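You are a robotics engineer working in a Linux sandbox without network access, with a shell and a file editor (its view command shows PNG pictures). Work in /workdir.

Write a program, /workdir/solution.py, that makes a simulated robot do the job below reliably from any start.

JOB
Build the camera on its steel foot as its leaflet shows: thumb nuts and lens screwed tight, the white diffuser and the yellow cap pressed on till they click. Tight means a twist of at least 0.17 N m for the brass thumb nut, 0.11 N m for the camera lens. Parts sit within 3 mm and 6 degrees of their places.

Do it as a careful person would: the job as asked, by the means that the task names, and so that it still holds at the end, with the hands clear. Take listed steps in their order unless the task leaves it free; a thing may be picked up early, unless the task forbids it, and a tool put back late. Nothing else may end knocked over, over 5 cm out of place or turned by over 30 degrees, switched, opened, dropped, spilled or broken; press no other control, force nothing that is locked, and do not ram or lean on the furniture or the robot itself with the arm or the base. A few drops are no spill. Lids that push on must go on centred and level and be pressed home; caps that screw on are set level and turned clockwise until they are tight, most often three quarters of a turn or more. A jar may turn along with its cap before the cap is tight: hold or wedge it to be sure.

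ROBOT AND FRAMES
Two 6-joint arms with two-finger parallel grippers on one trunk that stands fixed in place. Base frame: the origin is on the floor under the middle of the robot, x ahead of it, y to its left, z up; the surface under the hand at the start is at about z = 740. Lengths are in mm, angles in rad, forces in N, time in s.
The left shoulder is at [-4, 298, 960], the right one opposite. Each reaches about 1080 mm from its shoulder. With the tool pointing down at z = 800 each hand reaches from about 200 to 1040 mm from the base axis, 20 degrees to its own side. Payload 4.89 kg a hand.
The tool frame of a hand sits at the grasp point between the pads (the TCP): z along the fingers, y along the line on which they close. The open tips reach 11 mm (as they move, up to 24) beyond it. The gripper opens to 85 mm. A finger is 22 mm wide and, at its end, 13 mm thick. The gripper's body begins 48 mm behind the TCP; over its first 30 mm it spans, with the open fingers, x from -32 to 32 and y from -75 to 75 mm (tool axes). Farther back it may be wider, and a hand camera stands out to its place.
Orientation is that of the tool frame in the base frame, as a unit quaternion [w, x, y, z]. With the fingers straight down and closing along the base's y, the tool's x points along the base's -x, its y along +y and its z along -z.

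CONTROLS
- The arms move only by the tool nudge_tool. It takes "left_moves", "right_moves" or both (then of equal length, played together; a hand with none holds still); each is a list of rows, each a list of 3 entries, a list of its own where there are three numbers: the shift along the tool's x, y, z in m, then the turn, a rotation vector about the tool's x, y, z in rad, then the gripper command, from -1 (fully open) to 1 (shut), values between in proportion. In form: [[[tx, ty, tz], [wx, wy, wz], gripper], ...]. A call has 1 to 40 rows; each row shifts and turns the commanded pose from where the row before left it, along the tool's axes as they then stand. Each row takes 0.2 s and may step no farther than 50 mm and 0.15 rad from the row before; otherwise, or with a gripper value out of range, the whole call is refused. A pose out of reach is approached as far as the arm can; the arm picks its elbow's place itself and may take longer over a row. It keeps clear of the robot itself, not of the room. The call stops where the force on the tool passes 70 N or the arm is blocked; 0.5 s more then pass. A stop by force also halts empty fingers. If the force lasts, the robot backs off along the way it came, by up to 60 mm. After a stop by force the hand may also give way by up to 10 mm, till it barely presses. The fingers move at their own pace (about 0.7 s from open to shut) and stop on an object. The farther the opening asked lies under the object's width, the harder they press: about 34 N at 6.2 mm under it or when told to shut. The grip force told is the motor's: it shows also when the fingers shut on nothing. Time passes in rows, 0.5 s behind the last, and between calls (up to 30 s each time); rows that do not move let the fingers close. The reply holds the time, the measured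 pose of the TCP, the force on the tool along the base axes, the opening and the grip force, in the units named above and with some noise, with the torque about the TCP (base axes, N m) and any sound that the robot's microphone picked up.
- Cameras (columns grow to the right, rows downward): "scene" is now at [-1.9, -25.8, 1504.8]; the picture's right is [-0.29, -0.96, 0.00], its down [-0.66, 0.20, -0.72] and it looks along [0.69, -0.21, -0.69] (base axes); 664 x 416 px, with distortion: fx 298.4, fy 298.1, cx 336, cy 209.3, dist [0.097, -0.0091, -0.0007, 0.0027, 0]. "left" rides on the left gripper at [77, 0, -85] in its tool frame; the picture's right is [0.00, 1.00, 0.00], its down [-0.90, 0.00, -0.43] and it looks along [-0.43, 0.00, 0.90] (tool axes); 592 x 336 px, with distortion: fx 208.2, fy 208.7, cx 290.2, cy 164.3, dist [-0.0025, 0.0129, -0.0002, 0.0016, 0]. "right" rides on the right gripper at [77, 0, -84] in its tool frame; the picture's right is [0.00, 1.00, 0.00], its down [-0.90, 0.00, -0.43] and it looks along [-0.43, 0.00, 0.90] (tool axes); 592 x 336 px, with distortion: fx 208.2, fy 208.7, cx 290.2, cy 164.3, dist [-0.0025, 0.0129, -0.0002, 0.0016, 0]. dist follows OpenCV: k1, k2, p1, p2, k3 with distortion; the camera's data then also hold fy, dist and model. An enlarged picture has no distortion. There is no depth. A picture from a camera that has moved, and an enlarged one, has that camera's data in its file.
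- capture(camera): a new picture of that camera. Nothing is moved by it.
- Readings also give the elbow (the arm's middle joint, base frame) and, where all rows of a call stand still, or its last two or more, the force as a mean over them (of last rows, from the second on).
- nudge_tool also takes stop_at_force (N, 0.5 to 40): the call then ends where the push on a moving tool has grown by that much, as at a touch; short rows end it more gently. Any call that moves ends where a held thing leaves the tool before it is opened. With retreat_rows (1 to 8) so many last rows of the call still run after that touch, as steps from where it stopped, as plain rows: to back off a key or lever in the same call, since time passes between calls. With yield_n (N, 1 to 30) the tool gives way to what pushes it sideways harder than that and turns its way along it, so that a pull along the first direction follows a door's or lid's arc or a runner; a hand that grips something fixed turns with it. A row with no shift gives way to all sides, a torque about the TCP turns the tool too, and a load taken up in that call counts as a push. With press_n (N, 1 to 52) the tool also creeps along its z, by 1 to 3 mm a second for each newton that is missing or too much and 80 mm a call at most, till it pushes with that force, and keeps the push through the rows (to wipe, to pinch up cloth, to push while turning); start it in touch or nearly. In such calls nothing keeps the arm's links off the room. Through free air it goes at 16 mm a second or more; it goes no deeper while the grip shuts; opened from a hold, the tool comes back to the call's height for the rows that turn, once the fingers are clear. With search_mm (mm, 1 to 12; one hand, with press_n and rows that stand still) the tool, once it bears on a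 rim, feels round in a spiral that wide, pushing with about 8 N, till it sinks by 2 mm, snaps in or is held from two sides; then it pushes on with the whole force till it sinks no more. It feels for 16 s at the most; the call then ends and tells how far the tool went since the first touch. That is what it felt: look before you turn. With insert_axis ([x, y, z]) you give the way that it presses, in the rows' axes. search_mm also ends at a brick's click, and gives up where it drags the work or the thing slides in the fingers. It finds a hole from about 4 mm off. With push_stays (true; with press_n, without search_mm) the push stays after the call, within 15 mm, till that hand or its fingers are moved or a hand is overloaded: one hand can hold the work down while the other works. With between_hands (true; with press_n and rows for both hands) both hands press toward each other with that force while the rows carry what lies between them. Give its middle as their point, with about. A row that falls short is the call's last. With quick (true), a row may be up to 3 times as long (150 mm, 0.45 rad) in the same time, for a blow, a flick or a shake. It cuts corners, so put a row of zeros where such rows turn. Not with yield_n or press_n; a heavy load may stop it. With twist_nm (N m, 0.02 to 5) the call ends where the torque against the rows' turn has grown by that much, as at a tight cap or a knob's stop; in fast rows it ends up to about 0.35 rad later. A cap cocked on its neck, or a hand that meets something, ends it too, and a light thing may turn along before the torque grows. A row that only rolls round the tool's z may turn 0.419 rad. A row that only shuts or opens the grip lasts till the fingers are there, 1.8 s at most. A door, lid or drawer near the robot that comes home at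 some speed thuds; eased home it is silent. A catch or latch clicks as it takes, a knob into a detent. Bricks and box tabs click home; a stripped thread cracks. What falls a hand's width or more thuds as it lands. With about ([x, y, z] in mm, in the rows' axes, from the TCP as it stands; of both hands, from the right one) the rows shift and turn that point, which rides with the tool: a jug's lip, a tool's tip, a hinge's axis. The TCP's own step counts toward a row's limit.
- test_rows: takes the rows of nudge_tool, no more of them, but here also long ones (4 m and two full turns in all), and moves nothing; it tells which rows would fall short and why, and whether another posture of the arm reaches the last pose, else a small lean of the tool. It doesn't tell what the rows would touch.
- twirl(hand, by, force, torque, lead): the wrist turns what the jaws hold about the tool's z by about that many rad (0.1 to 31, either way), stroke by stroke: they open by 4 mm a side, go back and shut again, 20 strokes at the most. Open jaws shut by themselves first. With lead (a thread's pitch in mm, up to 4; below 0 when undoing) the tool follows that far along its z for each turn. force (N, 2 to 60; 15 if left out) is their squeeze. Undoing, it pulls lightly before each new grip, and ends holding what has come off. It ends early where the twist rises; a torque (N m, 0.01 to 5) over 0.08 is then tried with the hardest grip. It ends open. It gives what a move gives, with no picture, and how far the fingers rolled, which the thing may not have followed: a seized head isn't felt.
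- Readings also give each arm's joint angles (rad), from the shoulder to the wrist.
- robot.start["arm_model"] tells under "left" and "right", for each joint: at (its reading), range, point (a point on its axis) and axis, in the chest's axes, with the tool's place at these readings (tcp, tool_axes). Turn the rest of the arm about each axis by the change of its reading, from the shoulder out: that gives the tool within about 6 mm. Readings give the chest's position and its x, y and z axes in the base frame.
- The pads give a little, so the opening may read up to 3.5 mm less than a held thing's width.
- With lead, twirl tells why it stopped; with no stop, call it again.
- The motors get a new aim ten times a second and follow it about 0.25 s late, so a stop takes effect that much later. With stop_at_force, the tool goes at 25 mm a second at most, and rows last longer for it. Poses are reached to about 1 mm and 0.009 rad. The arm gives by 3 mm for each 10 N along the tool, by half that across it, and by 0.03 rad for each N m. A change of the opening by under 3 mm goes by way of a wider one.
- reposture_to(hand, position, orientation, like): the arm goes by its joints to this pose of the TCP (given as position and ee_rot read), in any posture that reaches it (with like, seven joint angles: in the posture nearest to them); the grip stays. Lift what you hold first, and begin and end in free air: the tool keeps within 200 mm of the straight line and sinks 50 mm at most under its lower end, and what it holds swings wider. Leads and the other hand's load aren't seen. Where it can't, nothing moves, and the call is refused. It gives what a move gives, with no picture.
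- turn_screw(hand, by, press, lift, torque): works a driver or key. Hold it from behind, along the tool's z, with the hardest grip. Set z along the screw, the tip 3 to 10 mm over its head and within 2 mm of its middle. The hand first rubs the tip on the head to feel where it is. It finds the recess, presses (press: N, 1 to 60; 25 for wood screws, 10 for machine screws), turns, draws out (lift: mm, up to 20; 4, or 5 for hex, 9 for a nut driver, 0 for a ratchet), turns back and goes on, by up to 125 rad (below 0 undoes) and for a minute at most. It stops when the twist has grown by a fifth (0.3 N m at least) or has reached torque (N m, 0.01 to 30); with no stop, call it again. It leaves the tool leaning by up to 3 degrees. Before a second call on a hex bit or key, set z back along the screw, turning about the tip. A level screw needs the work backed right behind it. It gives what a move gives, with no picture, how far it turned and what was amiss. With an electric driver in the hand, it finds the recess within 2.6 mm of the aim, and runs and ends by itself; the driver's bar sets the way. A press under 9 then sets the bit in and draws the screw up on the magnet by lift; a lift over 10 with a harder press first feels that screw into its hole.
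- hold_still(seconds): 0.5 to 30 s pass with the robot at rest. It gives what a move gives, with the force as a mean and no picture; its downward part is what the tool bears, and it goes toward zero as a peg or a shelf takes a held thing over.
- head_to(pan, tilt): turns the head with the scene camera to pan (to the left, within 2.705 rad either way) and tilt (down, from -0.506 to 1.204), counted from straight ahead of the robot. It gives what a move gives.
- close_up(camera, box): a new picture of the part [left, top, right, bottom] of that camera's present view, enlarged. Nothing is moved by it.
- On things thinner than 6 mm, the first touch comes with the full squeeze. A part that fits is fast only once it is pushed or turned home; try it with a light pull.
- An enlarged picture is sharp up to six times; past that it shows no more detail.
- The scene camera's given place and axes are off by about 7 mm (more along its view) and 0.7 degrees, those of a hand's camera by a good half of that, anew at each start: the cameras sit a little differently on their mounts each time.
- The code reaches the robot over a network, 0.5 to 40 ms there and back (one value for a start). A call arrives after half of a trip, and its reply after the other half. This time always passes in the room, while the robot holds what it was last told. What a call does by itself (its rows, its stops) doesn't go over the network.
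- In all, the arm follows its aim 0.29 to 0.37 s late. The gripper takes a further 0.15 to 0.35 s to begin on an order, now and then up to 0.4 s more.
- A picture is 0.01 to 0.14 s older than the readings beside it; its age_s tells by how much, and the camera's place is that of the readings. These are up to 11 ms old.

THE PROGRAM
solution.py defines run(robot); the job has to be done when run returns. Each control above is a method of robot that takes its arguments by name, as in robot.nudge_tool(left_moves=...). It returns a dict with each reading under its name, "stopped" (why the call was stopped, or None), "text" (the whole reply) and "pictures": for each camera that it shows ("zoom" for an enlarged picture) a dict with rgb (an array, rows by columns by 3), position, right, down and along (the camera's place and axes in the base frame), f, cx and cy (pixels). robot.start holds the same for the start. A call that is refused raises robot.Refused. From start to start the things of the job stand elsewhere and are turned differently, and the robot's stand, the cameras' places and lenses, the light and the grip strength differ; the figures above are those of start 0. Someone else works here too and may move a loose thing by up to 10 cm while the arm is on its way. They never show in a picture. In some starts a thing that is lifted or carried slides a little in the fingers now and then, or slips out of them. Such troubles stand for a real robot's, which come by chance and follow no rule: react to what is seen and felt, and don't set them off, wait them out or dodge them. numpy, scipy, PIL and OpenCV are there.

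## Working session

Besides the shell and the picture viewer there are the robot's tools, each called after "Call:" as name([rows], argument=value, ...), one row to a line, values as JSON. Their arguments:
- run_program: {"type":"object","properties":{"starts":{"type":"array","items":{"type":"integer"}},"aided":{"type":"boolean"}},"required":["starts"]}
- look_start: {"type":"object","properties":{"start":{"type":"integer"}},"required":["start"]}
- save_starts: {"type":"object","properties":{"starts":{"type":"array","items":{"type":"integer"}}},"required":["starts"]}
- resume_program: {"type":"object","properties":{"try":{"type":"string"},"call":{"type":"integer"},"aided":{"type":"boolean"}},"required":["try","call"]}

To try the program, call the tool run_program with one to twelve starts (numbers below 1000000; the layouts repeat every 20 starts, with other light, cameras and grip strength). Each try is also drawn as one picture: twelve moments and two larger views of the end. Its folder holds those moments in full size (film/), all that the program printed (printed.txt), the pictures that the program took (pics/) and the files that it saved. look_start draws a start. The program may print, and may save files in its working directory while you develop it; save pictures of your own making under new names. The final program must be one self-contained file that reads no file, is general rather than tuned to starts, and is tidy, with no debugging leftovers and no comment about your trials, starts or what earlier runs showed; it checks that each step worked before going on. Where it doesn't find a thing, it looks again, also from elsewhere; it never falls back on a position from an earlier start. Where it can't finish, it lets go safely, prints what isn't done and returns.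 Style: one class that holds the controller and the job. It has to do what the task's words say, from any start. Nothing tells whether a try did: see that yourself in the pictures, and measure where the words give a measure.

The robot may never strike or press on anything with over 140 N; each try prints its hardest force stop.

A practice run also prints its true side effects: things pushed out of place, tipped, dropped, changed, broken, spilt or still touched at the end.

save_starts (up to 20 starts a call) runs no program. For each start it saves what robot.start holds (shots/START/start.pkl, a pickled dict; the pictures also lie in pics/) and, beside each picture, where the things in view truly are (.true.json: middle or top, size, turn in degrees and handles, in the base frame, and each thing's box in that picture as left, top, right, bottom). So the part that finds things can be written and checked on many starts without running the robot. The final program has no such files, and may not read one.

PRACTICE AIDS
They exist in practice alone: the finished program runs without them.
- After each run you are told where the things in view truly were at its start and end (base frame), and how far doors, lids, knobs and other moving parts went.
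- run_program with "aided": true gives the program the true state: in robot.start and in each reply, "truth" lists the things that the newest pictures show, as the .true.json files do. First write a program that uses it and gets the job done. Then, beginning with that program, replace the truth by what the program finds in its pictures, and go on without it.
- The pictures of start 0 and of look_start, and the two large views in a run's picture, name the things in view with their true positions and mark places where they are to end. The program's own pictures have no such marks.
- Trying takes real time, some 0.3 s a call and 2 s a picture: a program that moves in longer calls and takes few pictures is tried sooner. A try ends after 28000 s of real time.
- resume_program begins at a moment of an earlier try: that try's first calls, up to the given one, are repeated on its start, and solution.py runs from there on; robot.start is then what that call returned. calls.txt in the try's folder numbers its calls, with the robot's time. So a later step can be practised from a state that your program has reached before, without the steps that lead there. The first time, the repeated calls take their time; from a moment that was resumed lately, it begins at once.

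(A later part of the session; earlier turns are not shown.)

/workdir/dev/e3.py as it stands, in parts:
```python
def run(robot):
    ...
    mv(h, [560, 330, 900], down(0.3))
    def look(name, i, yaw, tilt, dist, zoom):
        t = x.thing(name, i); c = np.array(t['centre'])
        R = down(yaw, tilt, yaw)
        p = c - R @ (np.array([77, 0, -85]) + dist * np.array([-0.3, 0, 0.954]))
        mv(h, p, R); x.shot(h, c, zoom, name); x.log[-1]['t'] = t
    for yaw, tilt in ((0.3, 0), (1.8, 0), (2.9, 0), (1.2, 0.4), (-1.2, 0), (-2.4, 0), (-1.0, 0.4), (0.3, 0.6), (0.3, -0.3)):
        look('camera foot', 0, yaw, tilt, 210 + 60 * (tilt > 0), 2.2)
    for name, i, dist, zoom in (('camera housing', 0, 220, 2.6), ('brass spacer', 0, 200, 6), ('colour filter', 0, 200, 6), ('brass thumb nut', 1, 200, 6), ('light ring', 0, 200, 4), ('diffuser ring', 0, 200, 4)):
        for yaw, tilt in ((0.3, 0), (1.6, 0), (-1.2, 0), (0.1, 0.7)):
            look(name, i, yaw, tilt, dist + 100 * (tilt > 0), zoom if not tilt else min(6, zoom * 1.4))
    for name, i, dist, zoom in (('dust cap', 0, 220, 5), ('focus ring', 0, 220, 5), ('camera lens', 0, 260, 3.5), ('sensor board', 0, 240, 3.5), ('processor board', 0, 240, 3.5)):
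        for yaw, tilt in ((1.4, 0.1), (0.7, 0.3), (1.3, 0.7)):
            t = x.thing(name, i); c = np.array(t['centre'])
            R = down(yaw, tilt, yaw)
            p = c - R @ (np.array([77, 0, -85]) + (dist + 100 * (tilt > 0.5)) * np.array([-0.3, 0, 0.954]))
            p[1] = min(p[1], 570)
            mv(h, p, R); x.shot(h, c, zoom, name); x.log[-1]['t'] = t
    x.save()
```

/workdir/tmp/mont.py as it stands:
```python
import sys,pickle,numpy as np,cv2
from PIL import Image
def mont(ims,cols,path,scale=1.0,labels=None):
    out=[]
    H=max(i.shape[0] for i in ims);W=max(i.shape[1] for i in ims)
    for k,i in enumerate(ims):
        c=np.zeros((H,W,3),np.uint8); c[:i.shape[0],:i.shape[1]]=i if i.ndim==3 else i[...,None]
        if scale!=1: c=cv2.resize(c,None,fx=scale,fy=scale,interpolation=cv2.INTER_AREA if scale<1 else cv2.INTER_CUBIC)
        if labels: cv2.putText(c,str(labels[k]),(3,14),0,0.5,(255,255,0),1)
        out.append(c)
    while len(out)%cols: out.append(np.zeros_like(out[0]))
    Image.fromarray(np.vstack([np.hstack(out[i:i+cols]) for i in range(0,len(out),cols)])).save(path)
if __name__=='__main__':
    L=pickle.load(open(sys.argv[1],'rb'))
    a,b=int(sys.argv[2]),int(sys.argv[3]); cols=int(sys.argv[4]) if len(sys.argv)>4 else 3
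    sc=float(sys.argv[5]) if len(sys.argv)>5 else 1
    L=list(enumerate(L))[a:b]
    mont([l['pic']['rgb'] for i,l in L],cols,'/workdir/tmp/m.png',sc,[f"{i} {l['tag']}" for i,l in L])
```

View /workdir/tmp/m.png

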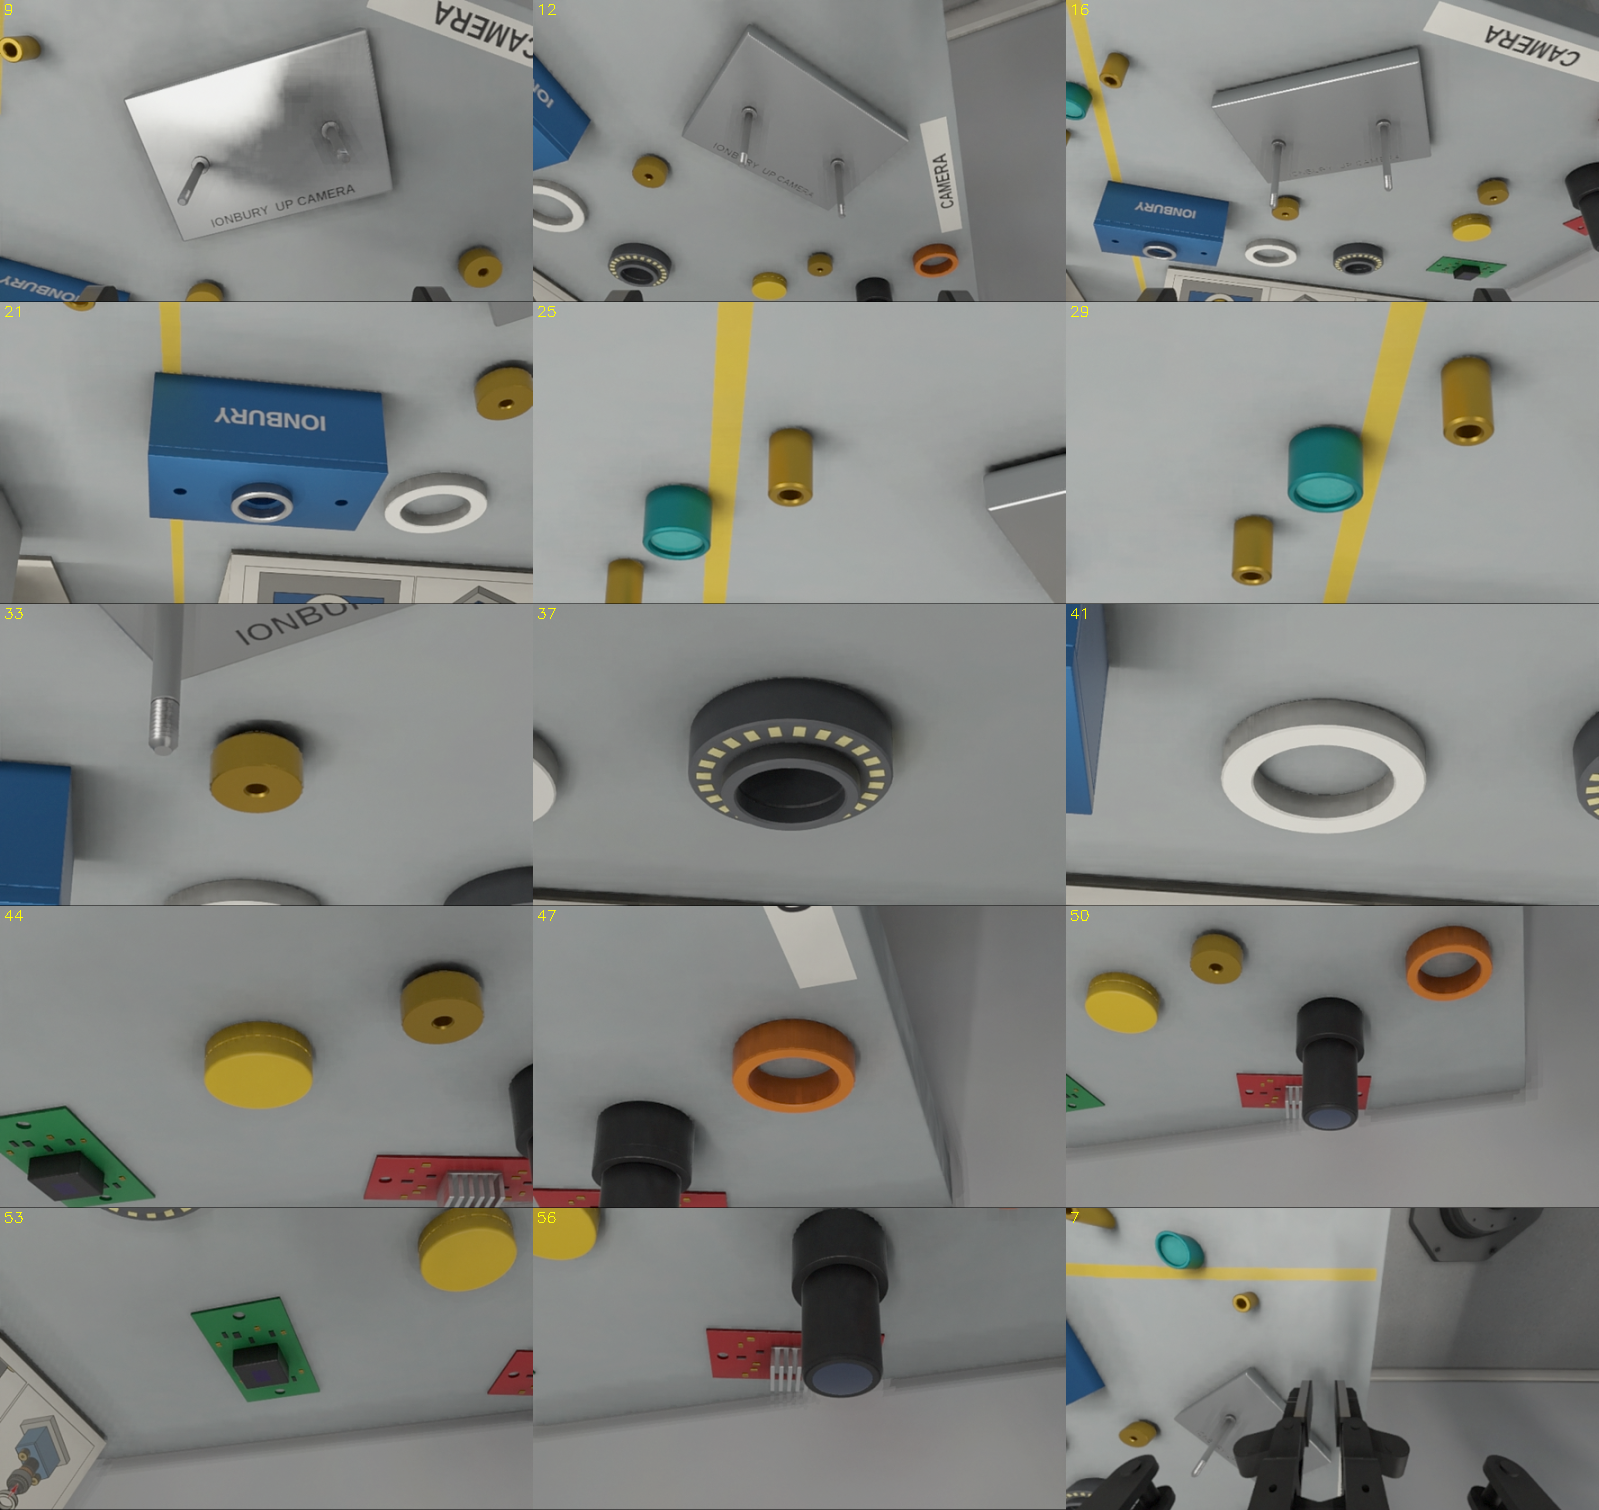

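```bash
cd /workdir; cat > dev/vis0.py <<'E'
import numpy as np, cv2
from scipy.spatial.transform import Rotation as Rot
from scipy.optimize import least_squares
from scipy.ndimage import map_coordinates, gaussian_filter1d
np.set_printoptions(precision=2,suppress=True,linewidth=170)
def T(p=(0,0,0),rv=(0,0,0)):
    M=np.eye(4);M[:3,:3]=Rot.from_rotvec(rv).as_matrix();M[:3,3]=p;return M
def ap(M,P): return P@M[:3,:3].T+M[:3,3]
def camT(c):
    M=np.eye(4);U,_,V=np.linalg.svd(np.array([c['right'],c['down'],c['along']]).T);M[:3,:3]=U@V;M[:3,3]=c['position'];return M
def proj(c,M,P):
    q=(P-M[:3,3])@M[:3,:3]
    return np.stack([c['f']*q[...,0]/q[...,2]+c['cx'],c['f']*q[...,1]/q[...,2]+c['cy']],-1)
def circ(r,z,x=0,n=48,a0=0,a1=2*np.pi):
    a=np.linspace(a0,a1,n,endpoint=False);return np.stack([x+r*np.cos(a),r*np.sin(a),z+0*a],1),np.stack([-np.sin(a),np.cos(a),0*a],1)
def line(a,b,n=20):
    a,b=np.array(a,float),np.array(b,float);t=np.linspace(.07,.93,n)[:,None];return a+(b-a)*t,np.tile((b-a)/np.linalg.norm(b-a),(n,1))
def rect(lx,ly,z):
    c=[(lx/2,ly/2,z),(-lx/2,ly/2,z),(-lx/2,-ly/2,z),(lx/2,-ly/2,z)];return [line(c[i],c[(i+1)%4]) for i in range(4)]
def cat(L): return np.vstack([l[0] for l in L]),np.vstack([l[1] for l in L])
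def match(c,M,P,D,rng):
    u=proj(c,M,P);t=proj(c,M,P+.1*D)-u;t/=np.linalg.norm(t,axis=1)[:,None];n=np.stack([-t[:,1],t[:,0]],1)
    s=np.arange(-rng-1,rng+1.01,.25);im=c['rgb'].astype('f4')
    pr=0
    for k in (-2,-1,0,1,2):
        q=(u+k*t)[:,None]+s[None,:,None]*n[:,None];pr=pr+cv2.remap(im,q[...,0].astype('f4'),q[...,1].astype('f4'),cv2.INTER_CUBIC)/5
    g=np.linalg.norm(gaussian_filter1d(pr,2.5,axis=1,order=1),axis=2)[:,4:-4]*4;s=s[4:-4]
    i=np.argmax(g*np.exp(-.5*(s/rng)**2),1);ok=(i>0)&(i<len(s)-1)&(u[:,0]>4)&(u[:,0]<587)&(u[:,1]>4)&(u[:,1]<330);i=np.clip(i,1,len(s)-2);r=np.arange(len(i))
    a,b,d=g[r,i-1],g[r,i],g[r,i+1];o=s[i]+.25*np.clip(.5*(a-d)/np.minimum(a-2*b+d,-1e-6),-2,2)
    return u+o[:,None]*n,n,ok*np.clip(b/8,0,1)
E
cat > tmp/cal.py <<'E'
import sys,pickle;sys.path[:0]=['dev','tmp']
from vis0 import *;from mont import mont
L=pickle.load(open('tmp/geo.pkl','rb'))
# offsets between camera place and reading
A=[];b=[]
for l in L[3:]:
    M=camT(l['pic']);p,R=l['pose'];A.append(np.hstack([M[:3,:3],np.eye(3)]));b.append(p-M[:3,3])
A=np.vstack(A);b=np.hstack(b);x=np.linalg.lstsq(A,b,rcond=None)[0];print('tcp in cam, base bias',x,'res',(A@x-b).std())
Rs=Rot.from_matrix([l['pose'][1].T@camT(l['pic'])[:3,:3] for l in L[3:]]);m=Rs.mean();print(m.as_matrix().round(5).tolist(),(m.inv()*Rs).as_rotvec().std(0)*1e3,(m.as_matrix()@-x[:3]))
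models={'camera housing':(lambda d:cat(rect(d[0],d[1],d[2])+[circ(d[3],d[2],d[4],16),circ(d[3],d[2],-d[4],16)]),[102,56,44,3,34]),
 'diffuser ring':(lambda d:cat([circ(d[0],d[2]),circ(d[1],d[2])]),[29,20,9]),
 'brass spacer':(lambda d:cat([circ(d[0],d[1])]),[3.5,18]),
 'colour filter':(lambda d:cat([circ(d[0],d[1])]),[8.3,15]),
 'camera foot':(lambda d:cat(rect(d[0],d[1],d[2])),[130,90,12])}
V=[l for l in L if l['tag'] in models]
names=list(models);x0=[0.]*6;ix={}
for n in names:
    t=[l for l in V if l['tag']==n][0]['t'];ix[n]=len(x0);x0+=t['centre'][:2]+[np.radians(t['yaw'])]+models[n][1]
x=np.array(x0,float)
def pts(x,n):
    i=ix[n];P,D=models[n][0](x[i+3:i+3+len(models[n][1])]);M=T([x[i],x[i+1],740],[0,0,x[i+2]]);return ap(M,P),D@M[:3,:3].T
def cam(x,l): return camT(l['pic'])@T(x[:3],x[3:6]/1000)
for it,(rng,sub) in enumerate([(14,2),(14,2),(14,2),(10,2),(8,2),(6,2),(8,5),(6,5),(4,5),(3,5),(3,5),(2,5),(2,5)]):
    use=[l for l in V if l['tag'] in names[:sub]]
    ms=[match(l['pic'],cam(x,l),*pts(x,l['tag']),rng) for l in use]
    def res(y,split=False):
        r=[((proj(l['pic'],cam(y,l),pts(y,l['tag'])[0])-m[0])*m[1]).sum(1)*m[2] for l,m in zip(use,ms)]
        return r if split else np.hstack(r+[(y-x0)*np.r_[[.01]*6,[.01 if it>5 else 1]*(len(x0)-6)]])
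    x=least_squares(res,x,loss='cauchy',f_scale=max(.4,rng/5),max_nfev=8).x
print('cam',x[:6])
for n in names: print(n,x[ix[n]:ix[n]+2],np.degrees(x[ix[n]+2]).round(2),x[ix[n]+3:ix[n]+3+len(models[n][1])])
# per view shift
for l,m in zip(use,ms):
    f=lambda d:((proj(l['pic'],cam(x,l),pts(x,l['tag'])[0]+[d[0],d[1],0])-m[0])*m[1]).sum(1)*m[2]
    print(l['tag'][7:12],least_squares(f,[0,0],loss='cauchy',f_scale=.5).x,end=' ')
pickle.dump(x[:6],open('tmp/calx.pkl','wb'))
E
time python3 tmp/cal.py
```

```text
tcp in cam, base bias [ -0.18  32.81 109.59  -0.96  -0.8    0.03] res 0.15303598437421242
[[0.00202, -0.90268, -0.43031], [1.0, 0.00144, 0.00167], [-0.00089, -0.43031, 0.90268]] [0.96 1.11 1.1 ] [ 76.77  -0.05 -84.8 ]
cam [ 2.79 -1.63 -3.08  2.71 -0.59  3.05]
camera housing [768.94 298.17] 87.68 [101.88  55.77  44.02   2.94  37.16]
diffuser ring [835.18 405.66] 40.74 [29.08 20.01  9.27]
brass spacer [600.99 273.4 ] -55.15 [ 3.58 18.6 ]
colour filter [637.53 242.67] -152.27 [ 8.94 15.61]
camera foot [611.05 407.17] 122.91 [128.76  87.84  14.72]
foot [-0.12  0.02] foot [0.07 0.14] foot [-0.01 -0.18] foot [ 0.31 -0.2 ] foot [-0.14  0.2 ] foot [-0.19  0.45] foot [-0.01 -0.24] foot [-0.17  0.49] foot [ 0.11 -0.15] housi [ 0.06 -0.  ] housi [0.02 0.03] housi [-0.11 -0.04] housi [-1.28  0.07] pacer [-0.   -0.03] pacer [-0.18  0.02] pacer [0.04 0.02] pacer [0.02 0.01] filte [-0.1   0.04] filte [ 0.07 -0.  ] filte [-0.02 -0.02] filte [0.1 0.2] r rin [-0.08  0.16] r rin [ 0.06 -0.05] r rin [-0.02 -0.05] r rin [0.02 0.07] 
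real	0m30.389s
user	0m28.749s
sys	0m0.595s
```

```bash
cd /workdir; cat > tmp/prof.py <<'E'
import sys,pickle;sys.path[:0]=['dev','tmp']
from vis0 import *;from mont import mont
from scipy.ndimage import maximum_filter,gaussian_filter
L=pickle.load(open('tmp/geo.pkl','rb'));x=pickle.load(open('tmp/calx.pkl','rb'))
cam=lambda l: camT(l['pic'])@T(x[:3],x[3:6]/1000)
def side(l,c,rr,zz,s):
    M=cam(l);d=c[:2]-M[:2,3];d/=np.linalg.norm(d);e=np.array([d[1],-d[0],0])
    Z,A=np.meshgrid(np.arange(zz[1],zz[0],-s),np.arange(-rr,rr,s),indexing='ij')
    u=proj(l['pic'],M,np.r_[c[:2],740]+A[...,None]*e+Z[...,None]*[0,0,1]).astype('f4')
    return grid(cv2.remap(l['pic']['rgb'],u,None,cv2.INTER_CUBIC),rr,zz,s)
def top(l,c,yaw,z,rr,ry,s):
    M=cam(l);Y,X=np.meshgrid(np.arange(ry,-ry,-s),np.arange(-rr,rr,s),indexing='ij')
    u=proj(l['pic'],M,ap(T([c[0],c[1],740],[0,0,np.radians(yaw)]),np.stack([X,Y,X*0+z],-1))).astype('f4')
    return grid(cv2.remap(l['pic']['rgb'],u,None,cv2.INTER_CUBIC),rr,(-ry,ry),s)
def grid(im,rr,zz,s):
    im=(np.clip(im/np.percentile(im,99),0,1)**.65*255).astype('u1')
    for z in range(int(np.ceil(zz[0]/5)*5),int(zz[1]),5):
        if s<.15 or z%10==0: cv2.putText(im,str(z),(0,int((zz[1]-z)/s)+4),0,0.35,(255,0,0))
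        for a in range(-int(rr/5)*5,int(rr),5):
            cv2.circle(im,(int(round((a+rr)/s)),int(round((zz[1]-z)/s))),1,(255,0,255),-1)
            if s<.15 or a%10==0: cv2.putText(im,str(a),(int((a+rr)/s)-6,im.shape[0]-3),0,0.35,(255,0,0))
    return im
b=np.array([.95,.8,0]);C=lambda i:np.array(L[i]['t']['centre'])+b
f=np.array([611.05,407.17,0]);e=np.array([np.cos(np.radians(122.9)),np.sin(np.radians(122.9)),0])
ims=[side(L[16],f+37*e,40,(-10,70),.2),side(L[33],f-37*e,16,(40,72),.08),side(L[33],C(33),20,(-12,28),.1),side(L[25],C(25),16,(-6,26),.08),
 side(L[37],C(37),32,(-22,42),.16),side(L[50],C(50),44,(-12,76),.22),side(L[47],C(47),28,(-20,36),.14),side(L[44],C(44),24,(-16,32),.12),
 top(L[18],[768.94,298.17],87.68,49,24,24,.12),top(L[51],C(51),-89,1.6,50,50,.25),top(L[51],C(51),-89,13,24,24,.12),top(L[54],C(54),162,15,24,24,.12)]
mont(ims,4,'tmp/m.png')
def hough(tag,rs,zs,c=None):
    V=[l for l in L if l['tag']==tag];c0=np.array(V[0]['t']['centre'])+b if c is None else c
    G=[]
    for l in V:
        im=cv2.GaussianBlur(np.sqrt(l['pic']['rgb'].astype('f4')),(0,0),.7);G.append((cv2.Sobel(im,5,1,0),cv2.Sobel(im,5,0,1)))
    a=np.linspace(0,2*np.pi,60,endpoint=False);best=None
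    for dx in (-.3,0,.3):
      for dy in (-.3,0,.3):
        H=0
        for l,(gx,gy) in zip(V,G):
            Z,R,A=np.meshgrid(zs,rs,a,indexing='ij');P=np.stack([c0[0]+dx+R*np.cos(A),c0[1]+dy+R*np.sin(A),740+Z],-1)
            u=proj(l['pic'],cam(l),P).astype('f4');t=np.roll(u,1,2)-np.roll(u,-1,2);t/=np.linalg.norm(t,axis=-1)[...,None];uu=u.reshape(-1,60,2);t=t.reshape(-1,60,2)
            g=np.linalg.norm(cv2.remap(gx,uu,None,1)*t[...,1:]-cv2.remap(gy,uu,None,1)*t[...,:1],axis=-1);H=H+np.sqrt(g).mean(1).reshape(len(zs),len(rs))/len(V)
        if best is None or H.max()>best.max(): best=H
    H=best;pk=np.argwhere(H==maximum_filter(H,5));pk=sorted(pk,key=lambda p:-H[tuple(p)])[:8]
    print(tag,' '.join(f"(r{rs[j]:.1f} z{zs[i]:.1f} {H[i,j]:.2f})" for i,j in pk))
ar=np.arange
hough('brass spacer',ar(2,8,.1),ar(-1,21,.2));hough('colour filter',ar(6,12,.1),ar(-1,18,.2));hough('brass thumb nut',ar(2,14,.1),ar(-1,16,.2))
hough('light ring',ar(13,31,.15),ar(-1,22,.25));hough('diffuser ring',ar(18,31,.15),ar(-1,12,.2));hough('dust cap',ar(15,20,.1),ar(-1,15,.2));hough('focus ring',ar(14,23,.1),ar(-1,15,.2))
hough('camera lens',ar(10,21,.15),ar(-1,68,.3));hough('camera housing',ar(7,17,.1),ar(36,52,.2),np.array([768.94,298.17]))
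E
time python3 tmp/prof.py
```

```text
brass spacer (r3.6 z18.6 3.87) (r5.5 z18.8 3.39) (r6.0 z18.0 3.25) (r3.2 z17.4 3.23) (r2.7 z15.4 2.32) (r2.2 z20.6 2.16) (r4.2 z14.4 2.12) (r6.1 z1.2 2.09)
colour filter (r9.7 z15.6 3.33) (r8.1 z16.2 3.22) (r8.1 z14.6 3.22) (r7.9 z13.6 3.09) (r7.2 z13.2 2.72) (r9.0 z13.8 2.66) (r8.8 z12.8 2.65) (r7.2 z15.0 2.63)
brass thumb nut (r3.4 z14.6 3.62) (r2.9 z13.8 3.18) (r12.0 z14.4 3.09) (r2.0 z9.2 2.15) (r2.4 z11.2 2.10) (r2.2 z15.8 1.87) (r12.2 z4.6 1.66) (r13.4 z10.2 1.66)
light ring (r15.6 z20.5 2.90) (r22.6 z15.5 2.57) (r19.5 z20.5 2.28) (r28.8 z15.0 2.19) (r26.5 z16.2 2.11) (r26.7 z15.2 2.06) (r28.8 z1.0 2.00) (r15.6 z1.8 1.96)
diffuser ring (r19.9 z9.2 4.22) (r29.1 z9.2 3.91) (r18.7 z1.6 2.23) (r28.9 z4.2 1.69) (r21.9 z4.0 1.58) (r30.9 z2.2 1.54) (r28.9 z0.6 1.47) (r18.0 z4.6 1.45)
dust cap (r18.4 z13.0 2.98) (r18.5 z1.2 1.81) (r18.6 z6.0 1.54) (r18.8 z7.2 1.43) (r19.6 z7.8 1.38) (r19.9 z8.2 1.36) (r19.9 z7.2 1.32) (r16.0 z-1.0 1.20)
focus ring (r15.5 z12.0 3.50) (r20.6 z12.6 2.97) (r20.9 z1.0 2.17) (r15.4 z1.4 1.99) (r19.9 z-1.0 1.87) (r18.6 z-1.0 1.72) (r14.0 z8.4 1.66) (r16.9 z-1.0 1.65)
camera lens (r14.5 z65.0 3.09) (r18.7 z1.1 2.72) (r19.0 z23.9 2.50) (r11.1 z65.9 2.42) (r14.2 z23.6 1.79) (r12.7 z64.1 1.78) (r15.1 z24.8 1.70) (r15.6 z26.3 1.67)
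camera housing (r10.7 z48.8 5.07) (r13.9 z48.8 4.76) (r7.2 z44.0 4.14) (r12.6 z43.0 3.63) (r9.6 z51.8 3.57) (r14.5 z46.8 3.52) (r10.2 z46.2 3.32) (r11.9 z40.8 3.15)
real	0m59.051s
user	0m42.822s
sys	0m3.452s
```

View /workdir/tmp/m.png

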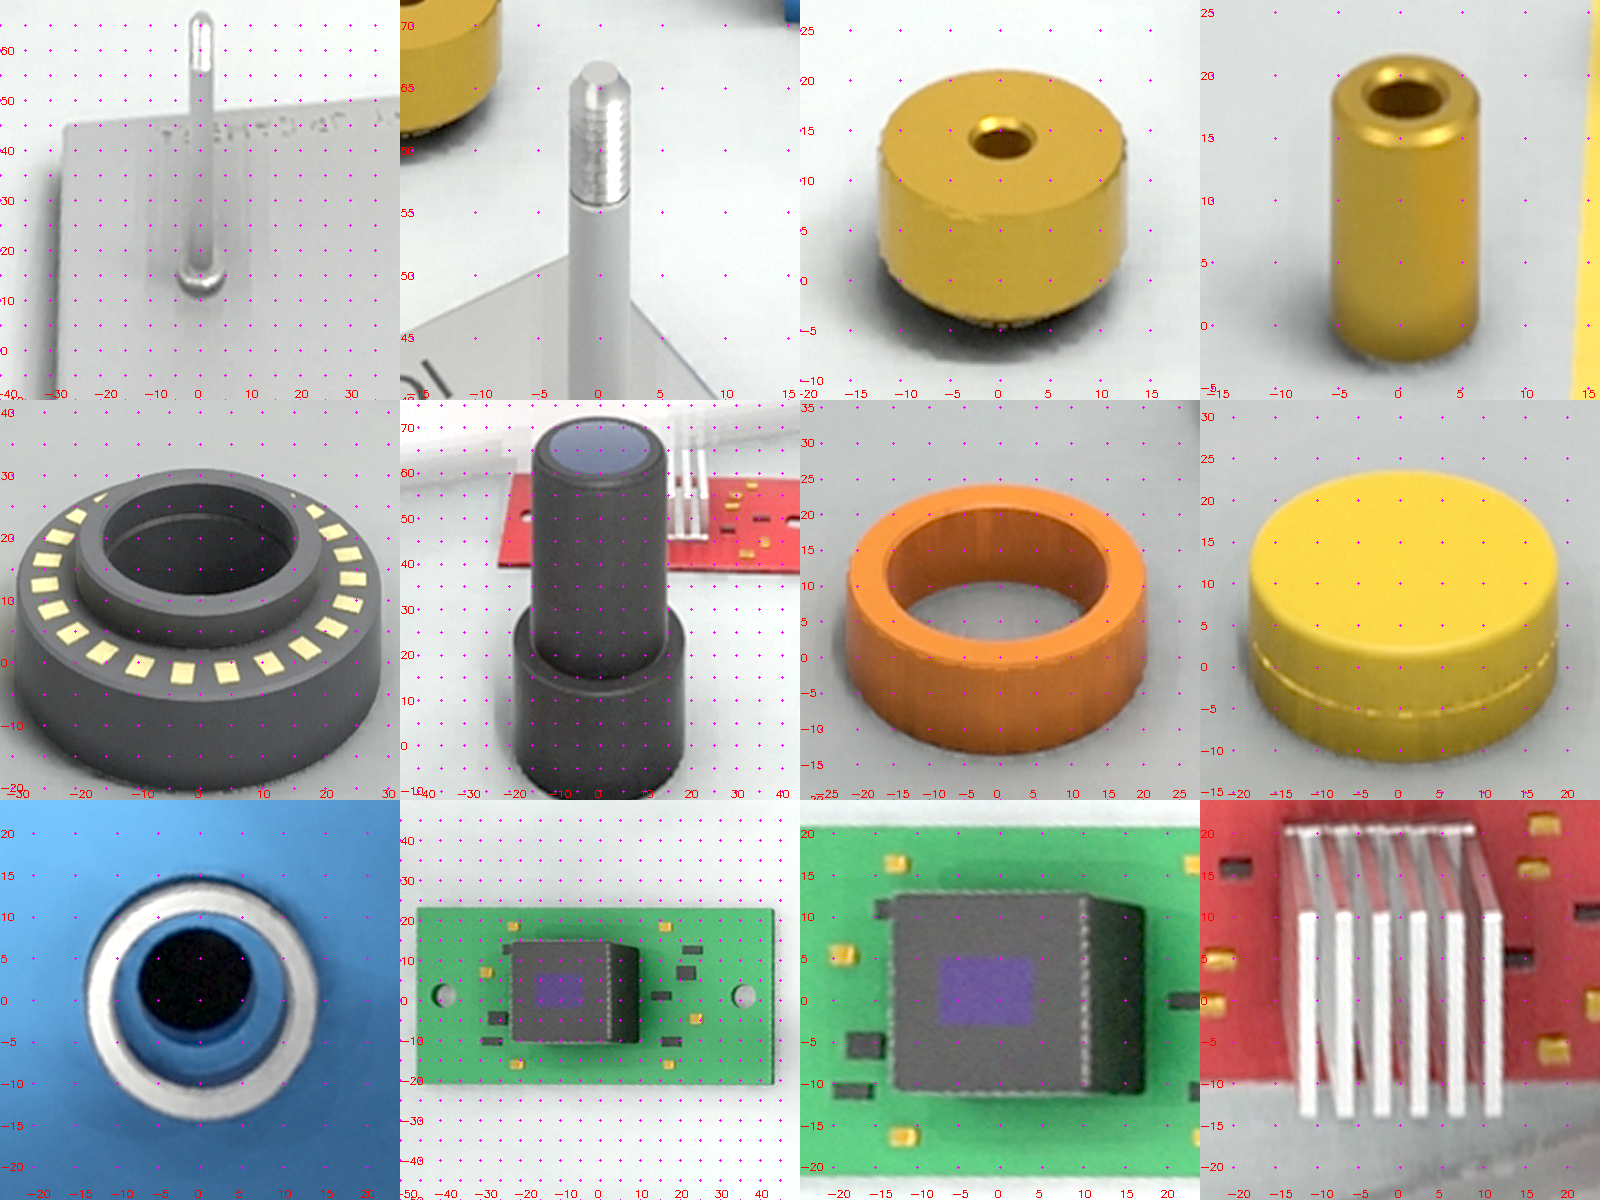

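```bash
cd /workdir
cat > tmp/bench.py <<'E'
import json,numpy as np,pickle,cv2
names=['camera foot','processor board','brass spacer','sensor board','camera housing','brass thumb nut','colour filter','camera lens','focus ring','light ring','diffuser ring','dust cap']
FA=(0,1,5,7,8,10,12,14,15,16)
def things(s):
    T={}
    for c in ('scene','left','right'):
        for t in json.load(open(f'/workdir/shots/{s}/pics/000_{c}.true.json'))['things']: T[(t['name'],tuple(t['centre']))]=t
    return list(T.values())
def bench(s):
    a=-np.pi/4 if s%20 in FA else 0;R=np.array([[np.cos(a),-np.sin(a)],[np.sin(a),np.cos(a)]])
    for t in things(s%20):
        if 'lead' in t['name'] or 'plug' in t['name']:
            u,v=R.T@t['centre'][:2];k=['blue','red','yellow'].index(t['name'].split()[0])
            if 'lead' in t['name']: o=np.array([u-610,v+80*k-138])
            else:
                o=min((np.array([u-708,v+80*k-w]) for w in (155,121)),key=lambda o:abs(o[1]/50-round(o[1]/50)))
            o=np.round(o/50)*50+[505,251];return a,R,o
if __name__=='__main__':
  for s in range(20):
    a,R,o=bench(s);T=[t for t in things(s) if t['name'] in names];Q=np.array([R.T@t['centre'][:2]-o for t in T])
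    f=[q for q,t in zip(Q,T) if t['name']=='camera foot'][0]
    far=[(t['name'][:9],q.round().astype(int).tolist(),int(np.hypot(*(np.array(t['centre'][:2])-[60,-420 if a else 420])))) for q,t in zip(Q,T) if (np.hypot(*(np.array(t['centre'][:2])-[60,-420]))>985 if a else q[1]>430)]
    print(s,o,'foot',f.round(),'u',Q[:,0].min().round(),Q[:,0].max().round(),'v',Q[:,1].min().round(),Q[:,1].max().round(),far)
  L=pickle.load(open('/workdir/tmp/geo.pkl','rb'))
  H={}
  for s in range(20):
    d=pickle.load(open(f'/workdir/shots/{s}/start.pkl','rb'))
    for c in ('left','right'):
        im=d['pictures'][c]['rgb'].astype('f4');ch=im/(im.sum(2,keepdims=True)+1);w=np.median(ch[im.sum(2)>200],0);im=im/(3*w)
        a=(im[...,0]-.5*im[...,1]-.5*im[...,2])/(im.max(2)+12);b=.866*(im[...,1]-im[...,2])/(im.max(2)+12);m=np.hypot(a,b);h=np.degrees(np.arctan2(b,a))
        H.setdefault('white',[]).append((w[0]/w[1]*100,w[2]/w[1]))
        for t in json.load(open(f'/workdir/shots/{s}/pics/000_{c}.true.json'))['things']:
            x0,y0,x1,y1=t['box'];mm=m[y0:y1,x0:x1]
            if mm.size>60 and (mm>.3).mean()>.3:
                k=mm>np.percentile(mm,70);H.setdefault(t['name'],[]).append((np.median(h[y0:y1,x0:x1][k]),np.median(mm[k])))
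  for k,v in H.items():
    if k in names+['white']: print(k,len(v),np.percentile(v,[0,10,50,90,100],axis=0).T.round(2).tolist())
E
python3 tmp/bench.py
```

```text
0 [555. 151.] foot [140. 294.] u 39.0 350.0 v -36.0 464.0 [('processor', [320, 464], 1021)]
1 [555. 201.] foot [107. 240.] u 69.0 368.0 v 4.0 460.0 [('brass thu', [210, 441], 992)]
2 [505. 251.] foot [105. 155.] u 35.0 329.0 v -26.0 457.0 [('processor', [144, 457], 655)]
3 [505. 251.] foot [ 99. 242.] u 36.0 327.0 v -46.0 412.0 []
4 [505. 201.] foot [ 99. 228.] u 95.0 385.0 v 7.0 435.0 [('brass thu', [125, 432], 608), ('camera le', [199, 435], 679)]
5 [555. 201.] foot [127. 259.] u 28.0 366.0 v -32.0 442.0 [('processor', [232, 428], 990), ('focus rin', [334, 442], 1052)]
6 [455. 251.] foot [119. 251.] u 48.0 370.0 v -23.0 436.0 [('processor', [190, 436], 643)]
7 [555. 201.] foot [143. 162.] u 29.0 342.0 v 2.0 433.0 [('brass thu', [342, 418], 1036)]
8 [555. 151.] foot [108. 211.] u 69.0 368.0 v 17.0 444.0 [('camera le', [313, 435], 992)]
9 [455. 151.] foot [113. 200.] u 85.0 375.0 v -13.0 411.0 []
10 [555. 151.] foot [ 89. 271.] u 55.0 368.0 v -41.0 464.0 []
11 [505. 201.] foot [ 56. 378.] u 56.0 370.0 v -34.0 438.0 [('brass thu', [237, 438], 716)]
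12 [605. 101.] foot [113. 234.] u 31.0 323.0 v -49.0 457.0 []
13 [505. 151.] foot [ 81. 241.] u 1.0 376.0 v 12.0 442.0 [('processor', [178, 442], 646)]
14 [555. 251.] foot [ 98. 255.] u 18.0 354.0 v -32.0 426.0 [('processor', [244, 414], 1027), ('sensor bo', [105, 426], 985), ('light rin', [349, 318], 997)]
15 [555. 151.] foot [170. 294.] u 25.0 374.0 v 26.0 471.0 [('light rin', [374, 426], 1019)]
16 [555. 201.] foot [151. 253.] u 35.0 346.0 v -34.0 433.0 [('processor', [235, 422], 986), ('focus rin', [309, 433], 1031)]
17 [455. 251.] foot [113. 234.] u 33.0 335.0 v -11.0 458.0 [('camera le', [40, 458], 522)]
18 [505. 101.] foot [126. 215.] u 40.0 390.0 v 0.0 423.0 []
19 [455. 201.] foot [ 69. 260.] u 24.0 363.0 v 65.0 441.0 [('focus rin', [279, 441], 709)]Traceback (most recent call last):
  File "/workdir/tmp/bench.py", line 33, in <module>
    x0,y0,x1,y1=t['box'];mm=m[y0:y1,x0:x1]
                ~^^^^^^^
KeyError: 'box'
```

```bash
cd /workdir; sed -i "s/            x0,y0,x1,y1=t\['box'\];/            if 'box' not in t: continue\n            x0,y0,x1,y1=t['box'];/" tmp/bench.py; python3 tmp/bench.py | tail -12; python3 - <<'E'
import sys,pickle,numpy as np,cv2;sys.path[:0]=['tmp','dev']
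from bench import *;from mont import mont
print([(t['name'],t['centre']) for t in things(13) if t['centre'][0]<560])
# rectify onto the wall plane to see the window sill from different stands
ims=[]
for s,vv in ((0,505),(12,505),(14,505),(9,505)):
    a,R,o=bench(s);c=pickle.load(open(f'shots/{s}/start.pkl','rb'))['pictures']['scene']
    Z,U=np.meshgrid(np.arange(1500,600,-2.5),np.arange(-450,600,2.5),indexing='ij')
    xy=(np.stack([U,U*0+vv],-1)+o)@R.T;P=np.concatenate([xy,Z[...,None]],-1)
    C=np.array([c['right'],c['down'],c['along']]);q=(P-c['position'])@C.T
    x,y=q[...,0]/q[...,2],q[...,1]/q[...,2];k=c['dist'];r=x*x+y*y;g=1+k[0]*r+k[1]*r*r
    im=cv2.remap(c['rgb'],(c['f']*x*g+c['cx']).astype('f4'),(c['f']*y*g+c['cy']).astype('f4'),1)
    for z in range(700,1500,100):
        cv2.putText(im,str(z),(0,int((1500-z)/2.5)+4),0,0.35,(255,255,0))
        for u in range(-400,600,100): cv2.circle(im,(int((u+450)/2.5),int((1500-z)/2.5)),1,(255,0,255),-1);cv2.putText(im,str(u),(int((u+450)/2.5)-10,355),0,0.35,(255,255,0))
    ims.append(im);print(s,'eye u,v',(R.T@c['position'][:2]-o).round())
mont(ims,4,'tmp/m.png')
E
```

```text
17 [455. 251.] foot [113. 234.] u 33.0 335.0 v -11.0 458.0 [('camera le', [40, 458], 522)]
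18 [505. 101.] foot [126. 215.] u 40.0 390.0 v 0.0 423.0 []
19 [455. 201.] foot [ 69. 260.] u 24.0 363.0 v 65.0 441.0 [('focus rin', [279, 441], 709)]
white 40 [[93.08, 96.57, 99.46, 104.96, 111.01], [0.92, 0.95, 0.99, 1.04, 1.07]]
processor board 31 [[-1.64, -1.39, -0.37, 0.19, 0.91], [0.56, 0.58, 0.63, 0.66, 0.67]]
brass spacer 60 [[36.22, 38.44, 40.13, 41.72, 42.21], [0.46, 0.5, 0.56, 0.62, 0.64]]
camera housing 33 [[-148.96, -147.3, -146.25, -145.32, -144.72], [0.53, 0.57, 0.58, 0.6, 0.6]]
colour filter 35 [[-179.39, -178.08, -175.96, 178.58, 179.14], [0.42, 0.53, 0.6, 0.64, 0.68]]
focus ring 32 [[17.63, 18.36, 19.27, 20.23, 21.75], [0.56, 0.61, 0.66, 0.69, 0.7]]
brass thumb nut 69 [[39.07, 39.82, 40.88, 42.26, 43.37], [0.56, 0.59, 0.61, 0.63, 0.66]]
dust cap 32 [[42.68, 43.96, 46.18, 46.97, 47.84], [0.55, 0.68, 0.71, 0.72, 0.73]]
sensor board 34 [[130.36, 133.99, 135.89, 137.81, 138.97], [0.44, 0.46, 0.48, 0.51, 0.53]]
[('brass thumb nut', [506.0, 512.0, 747.0])]
0 eye u,v [-538. -171.]
12 eye u,v [-587. -123.]
14 eye u,v [-538. -268.]
9 eye u,v [-463. -115.]
```

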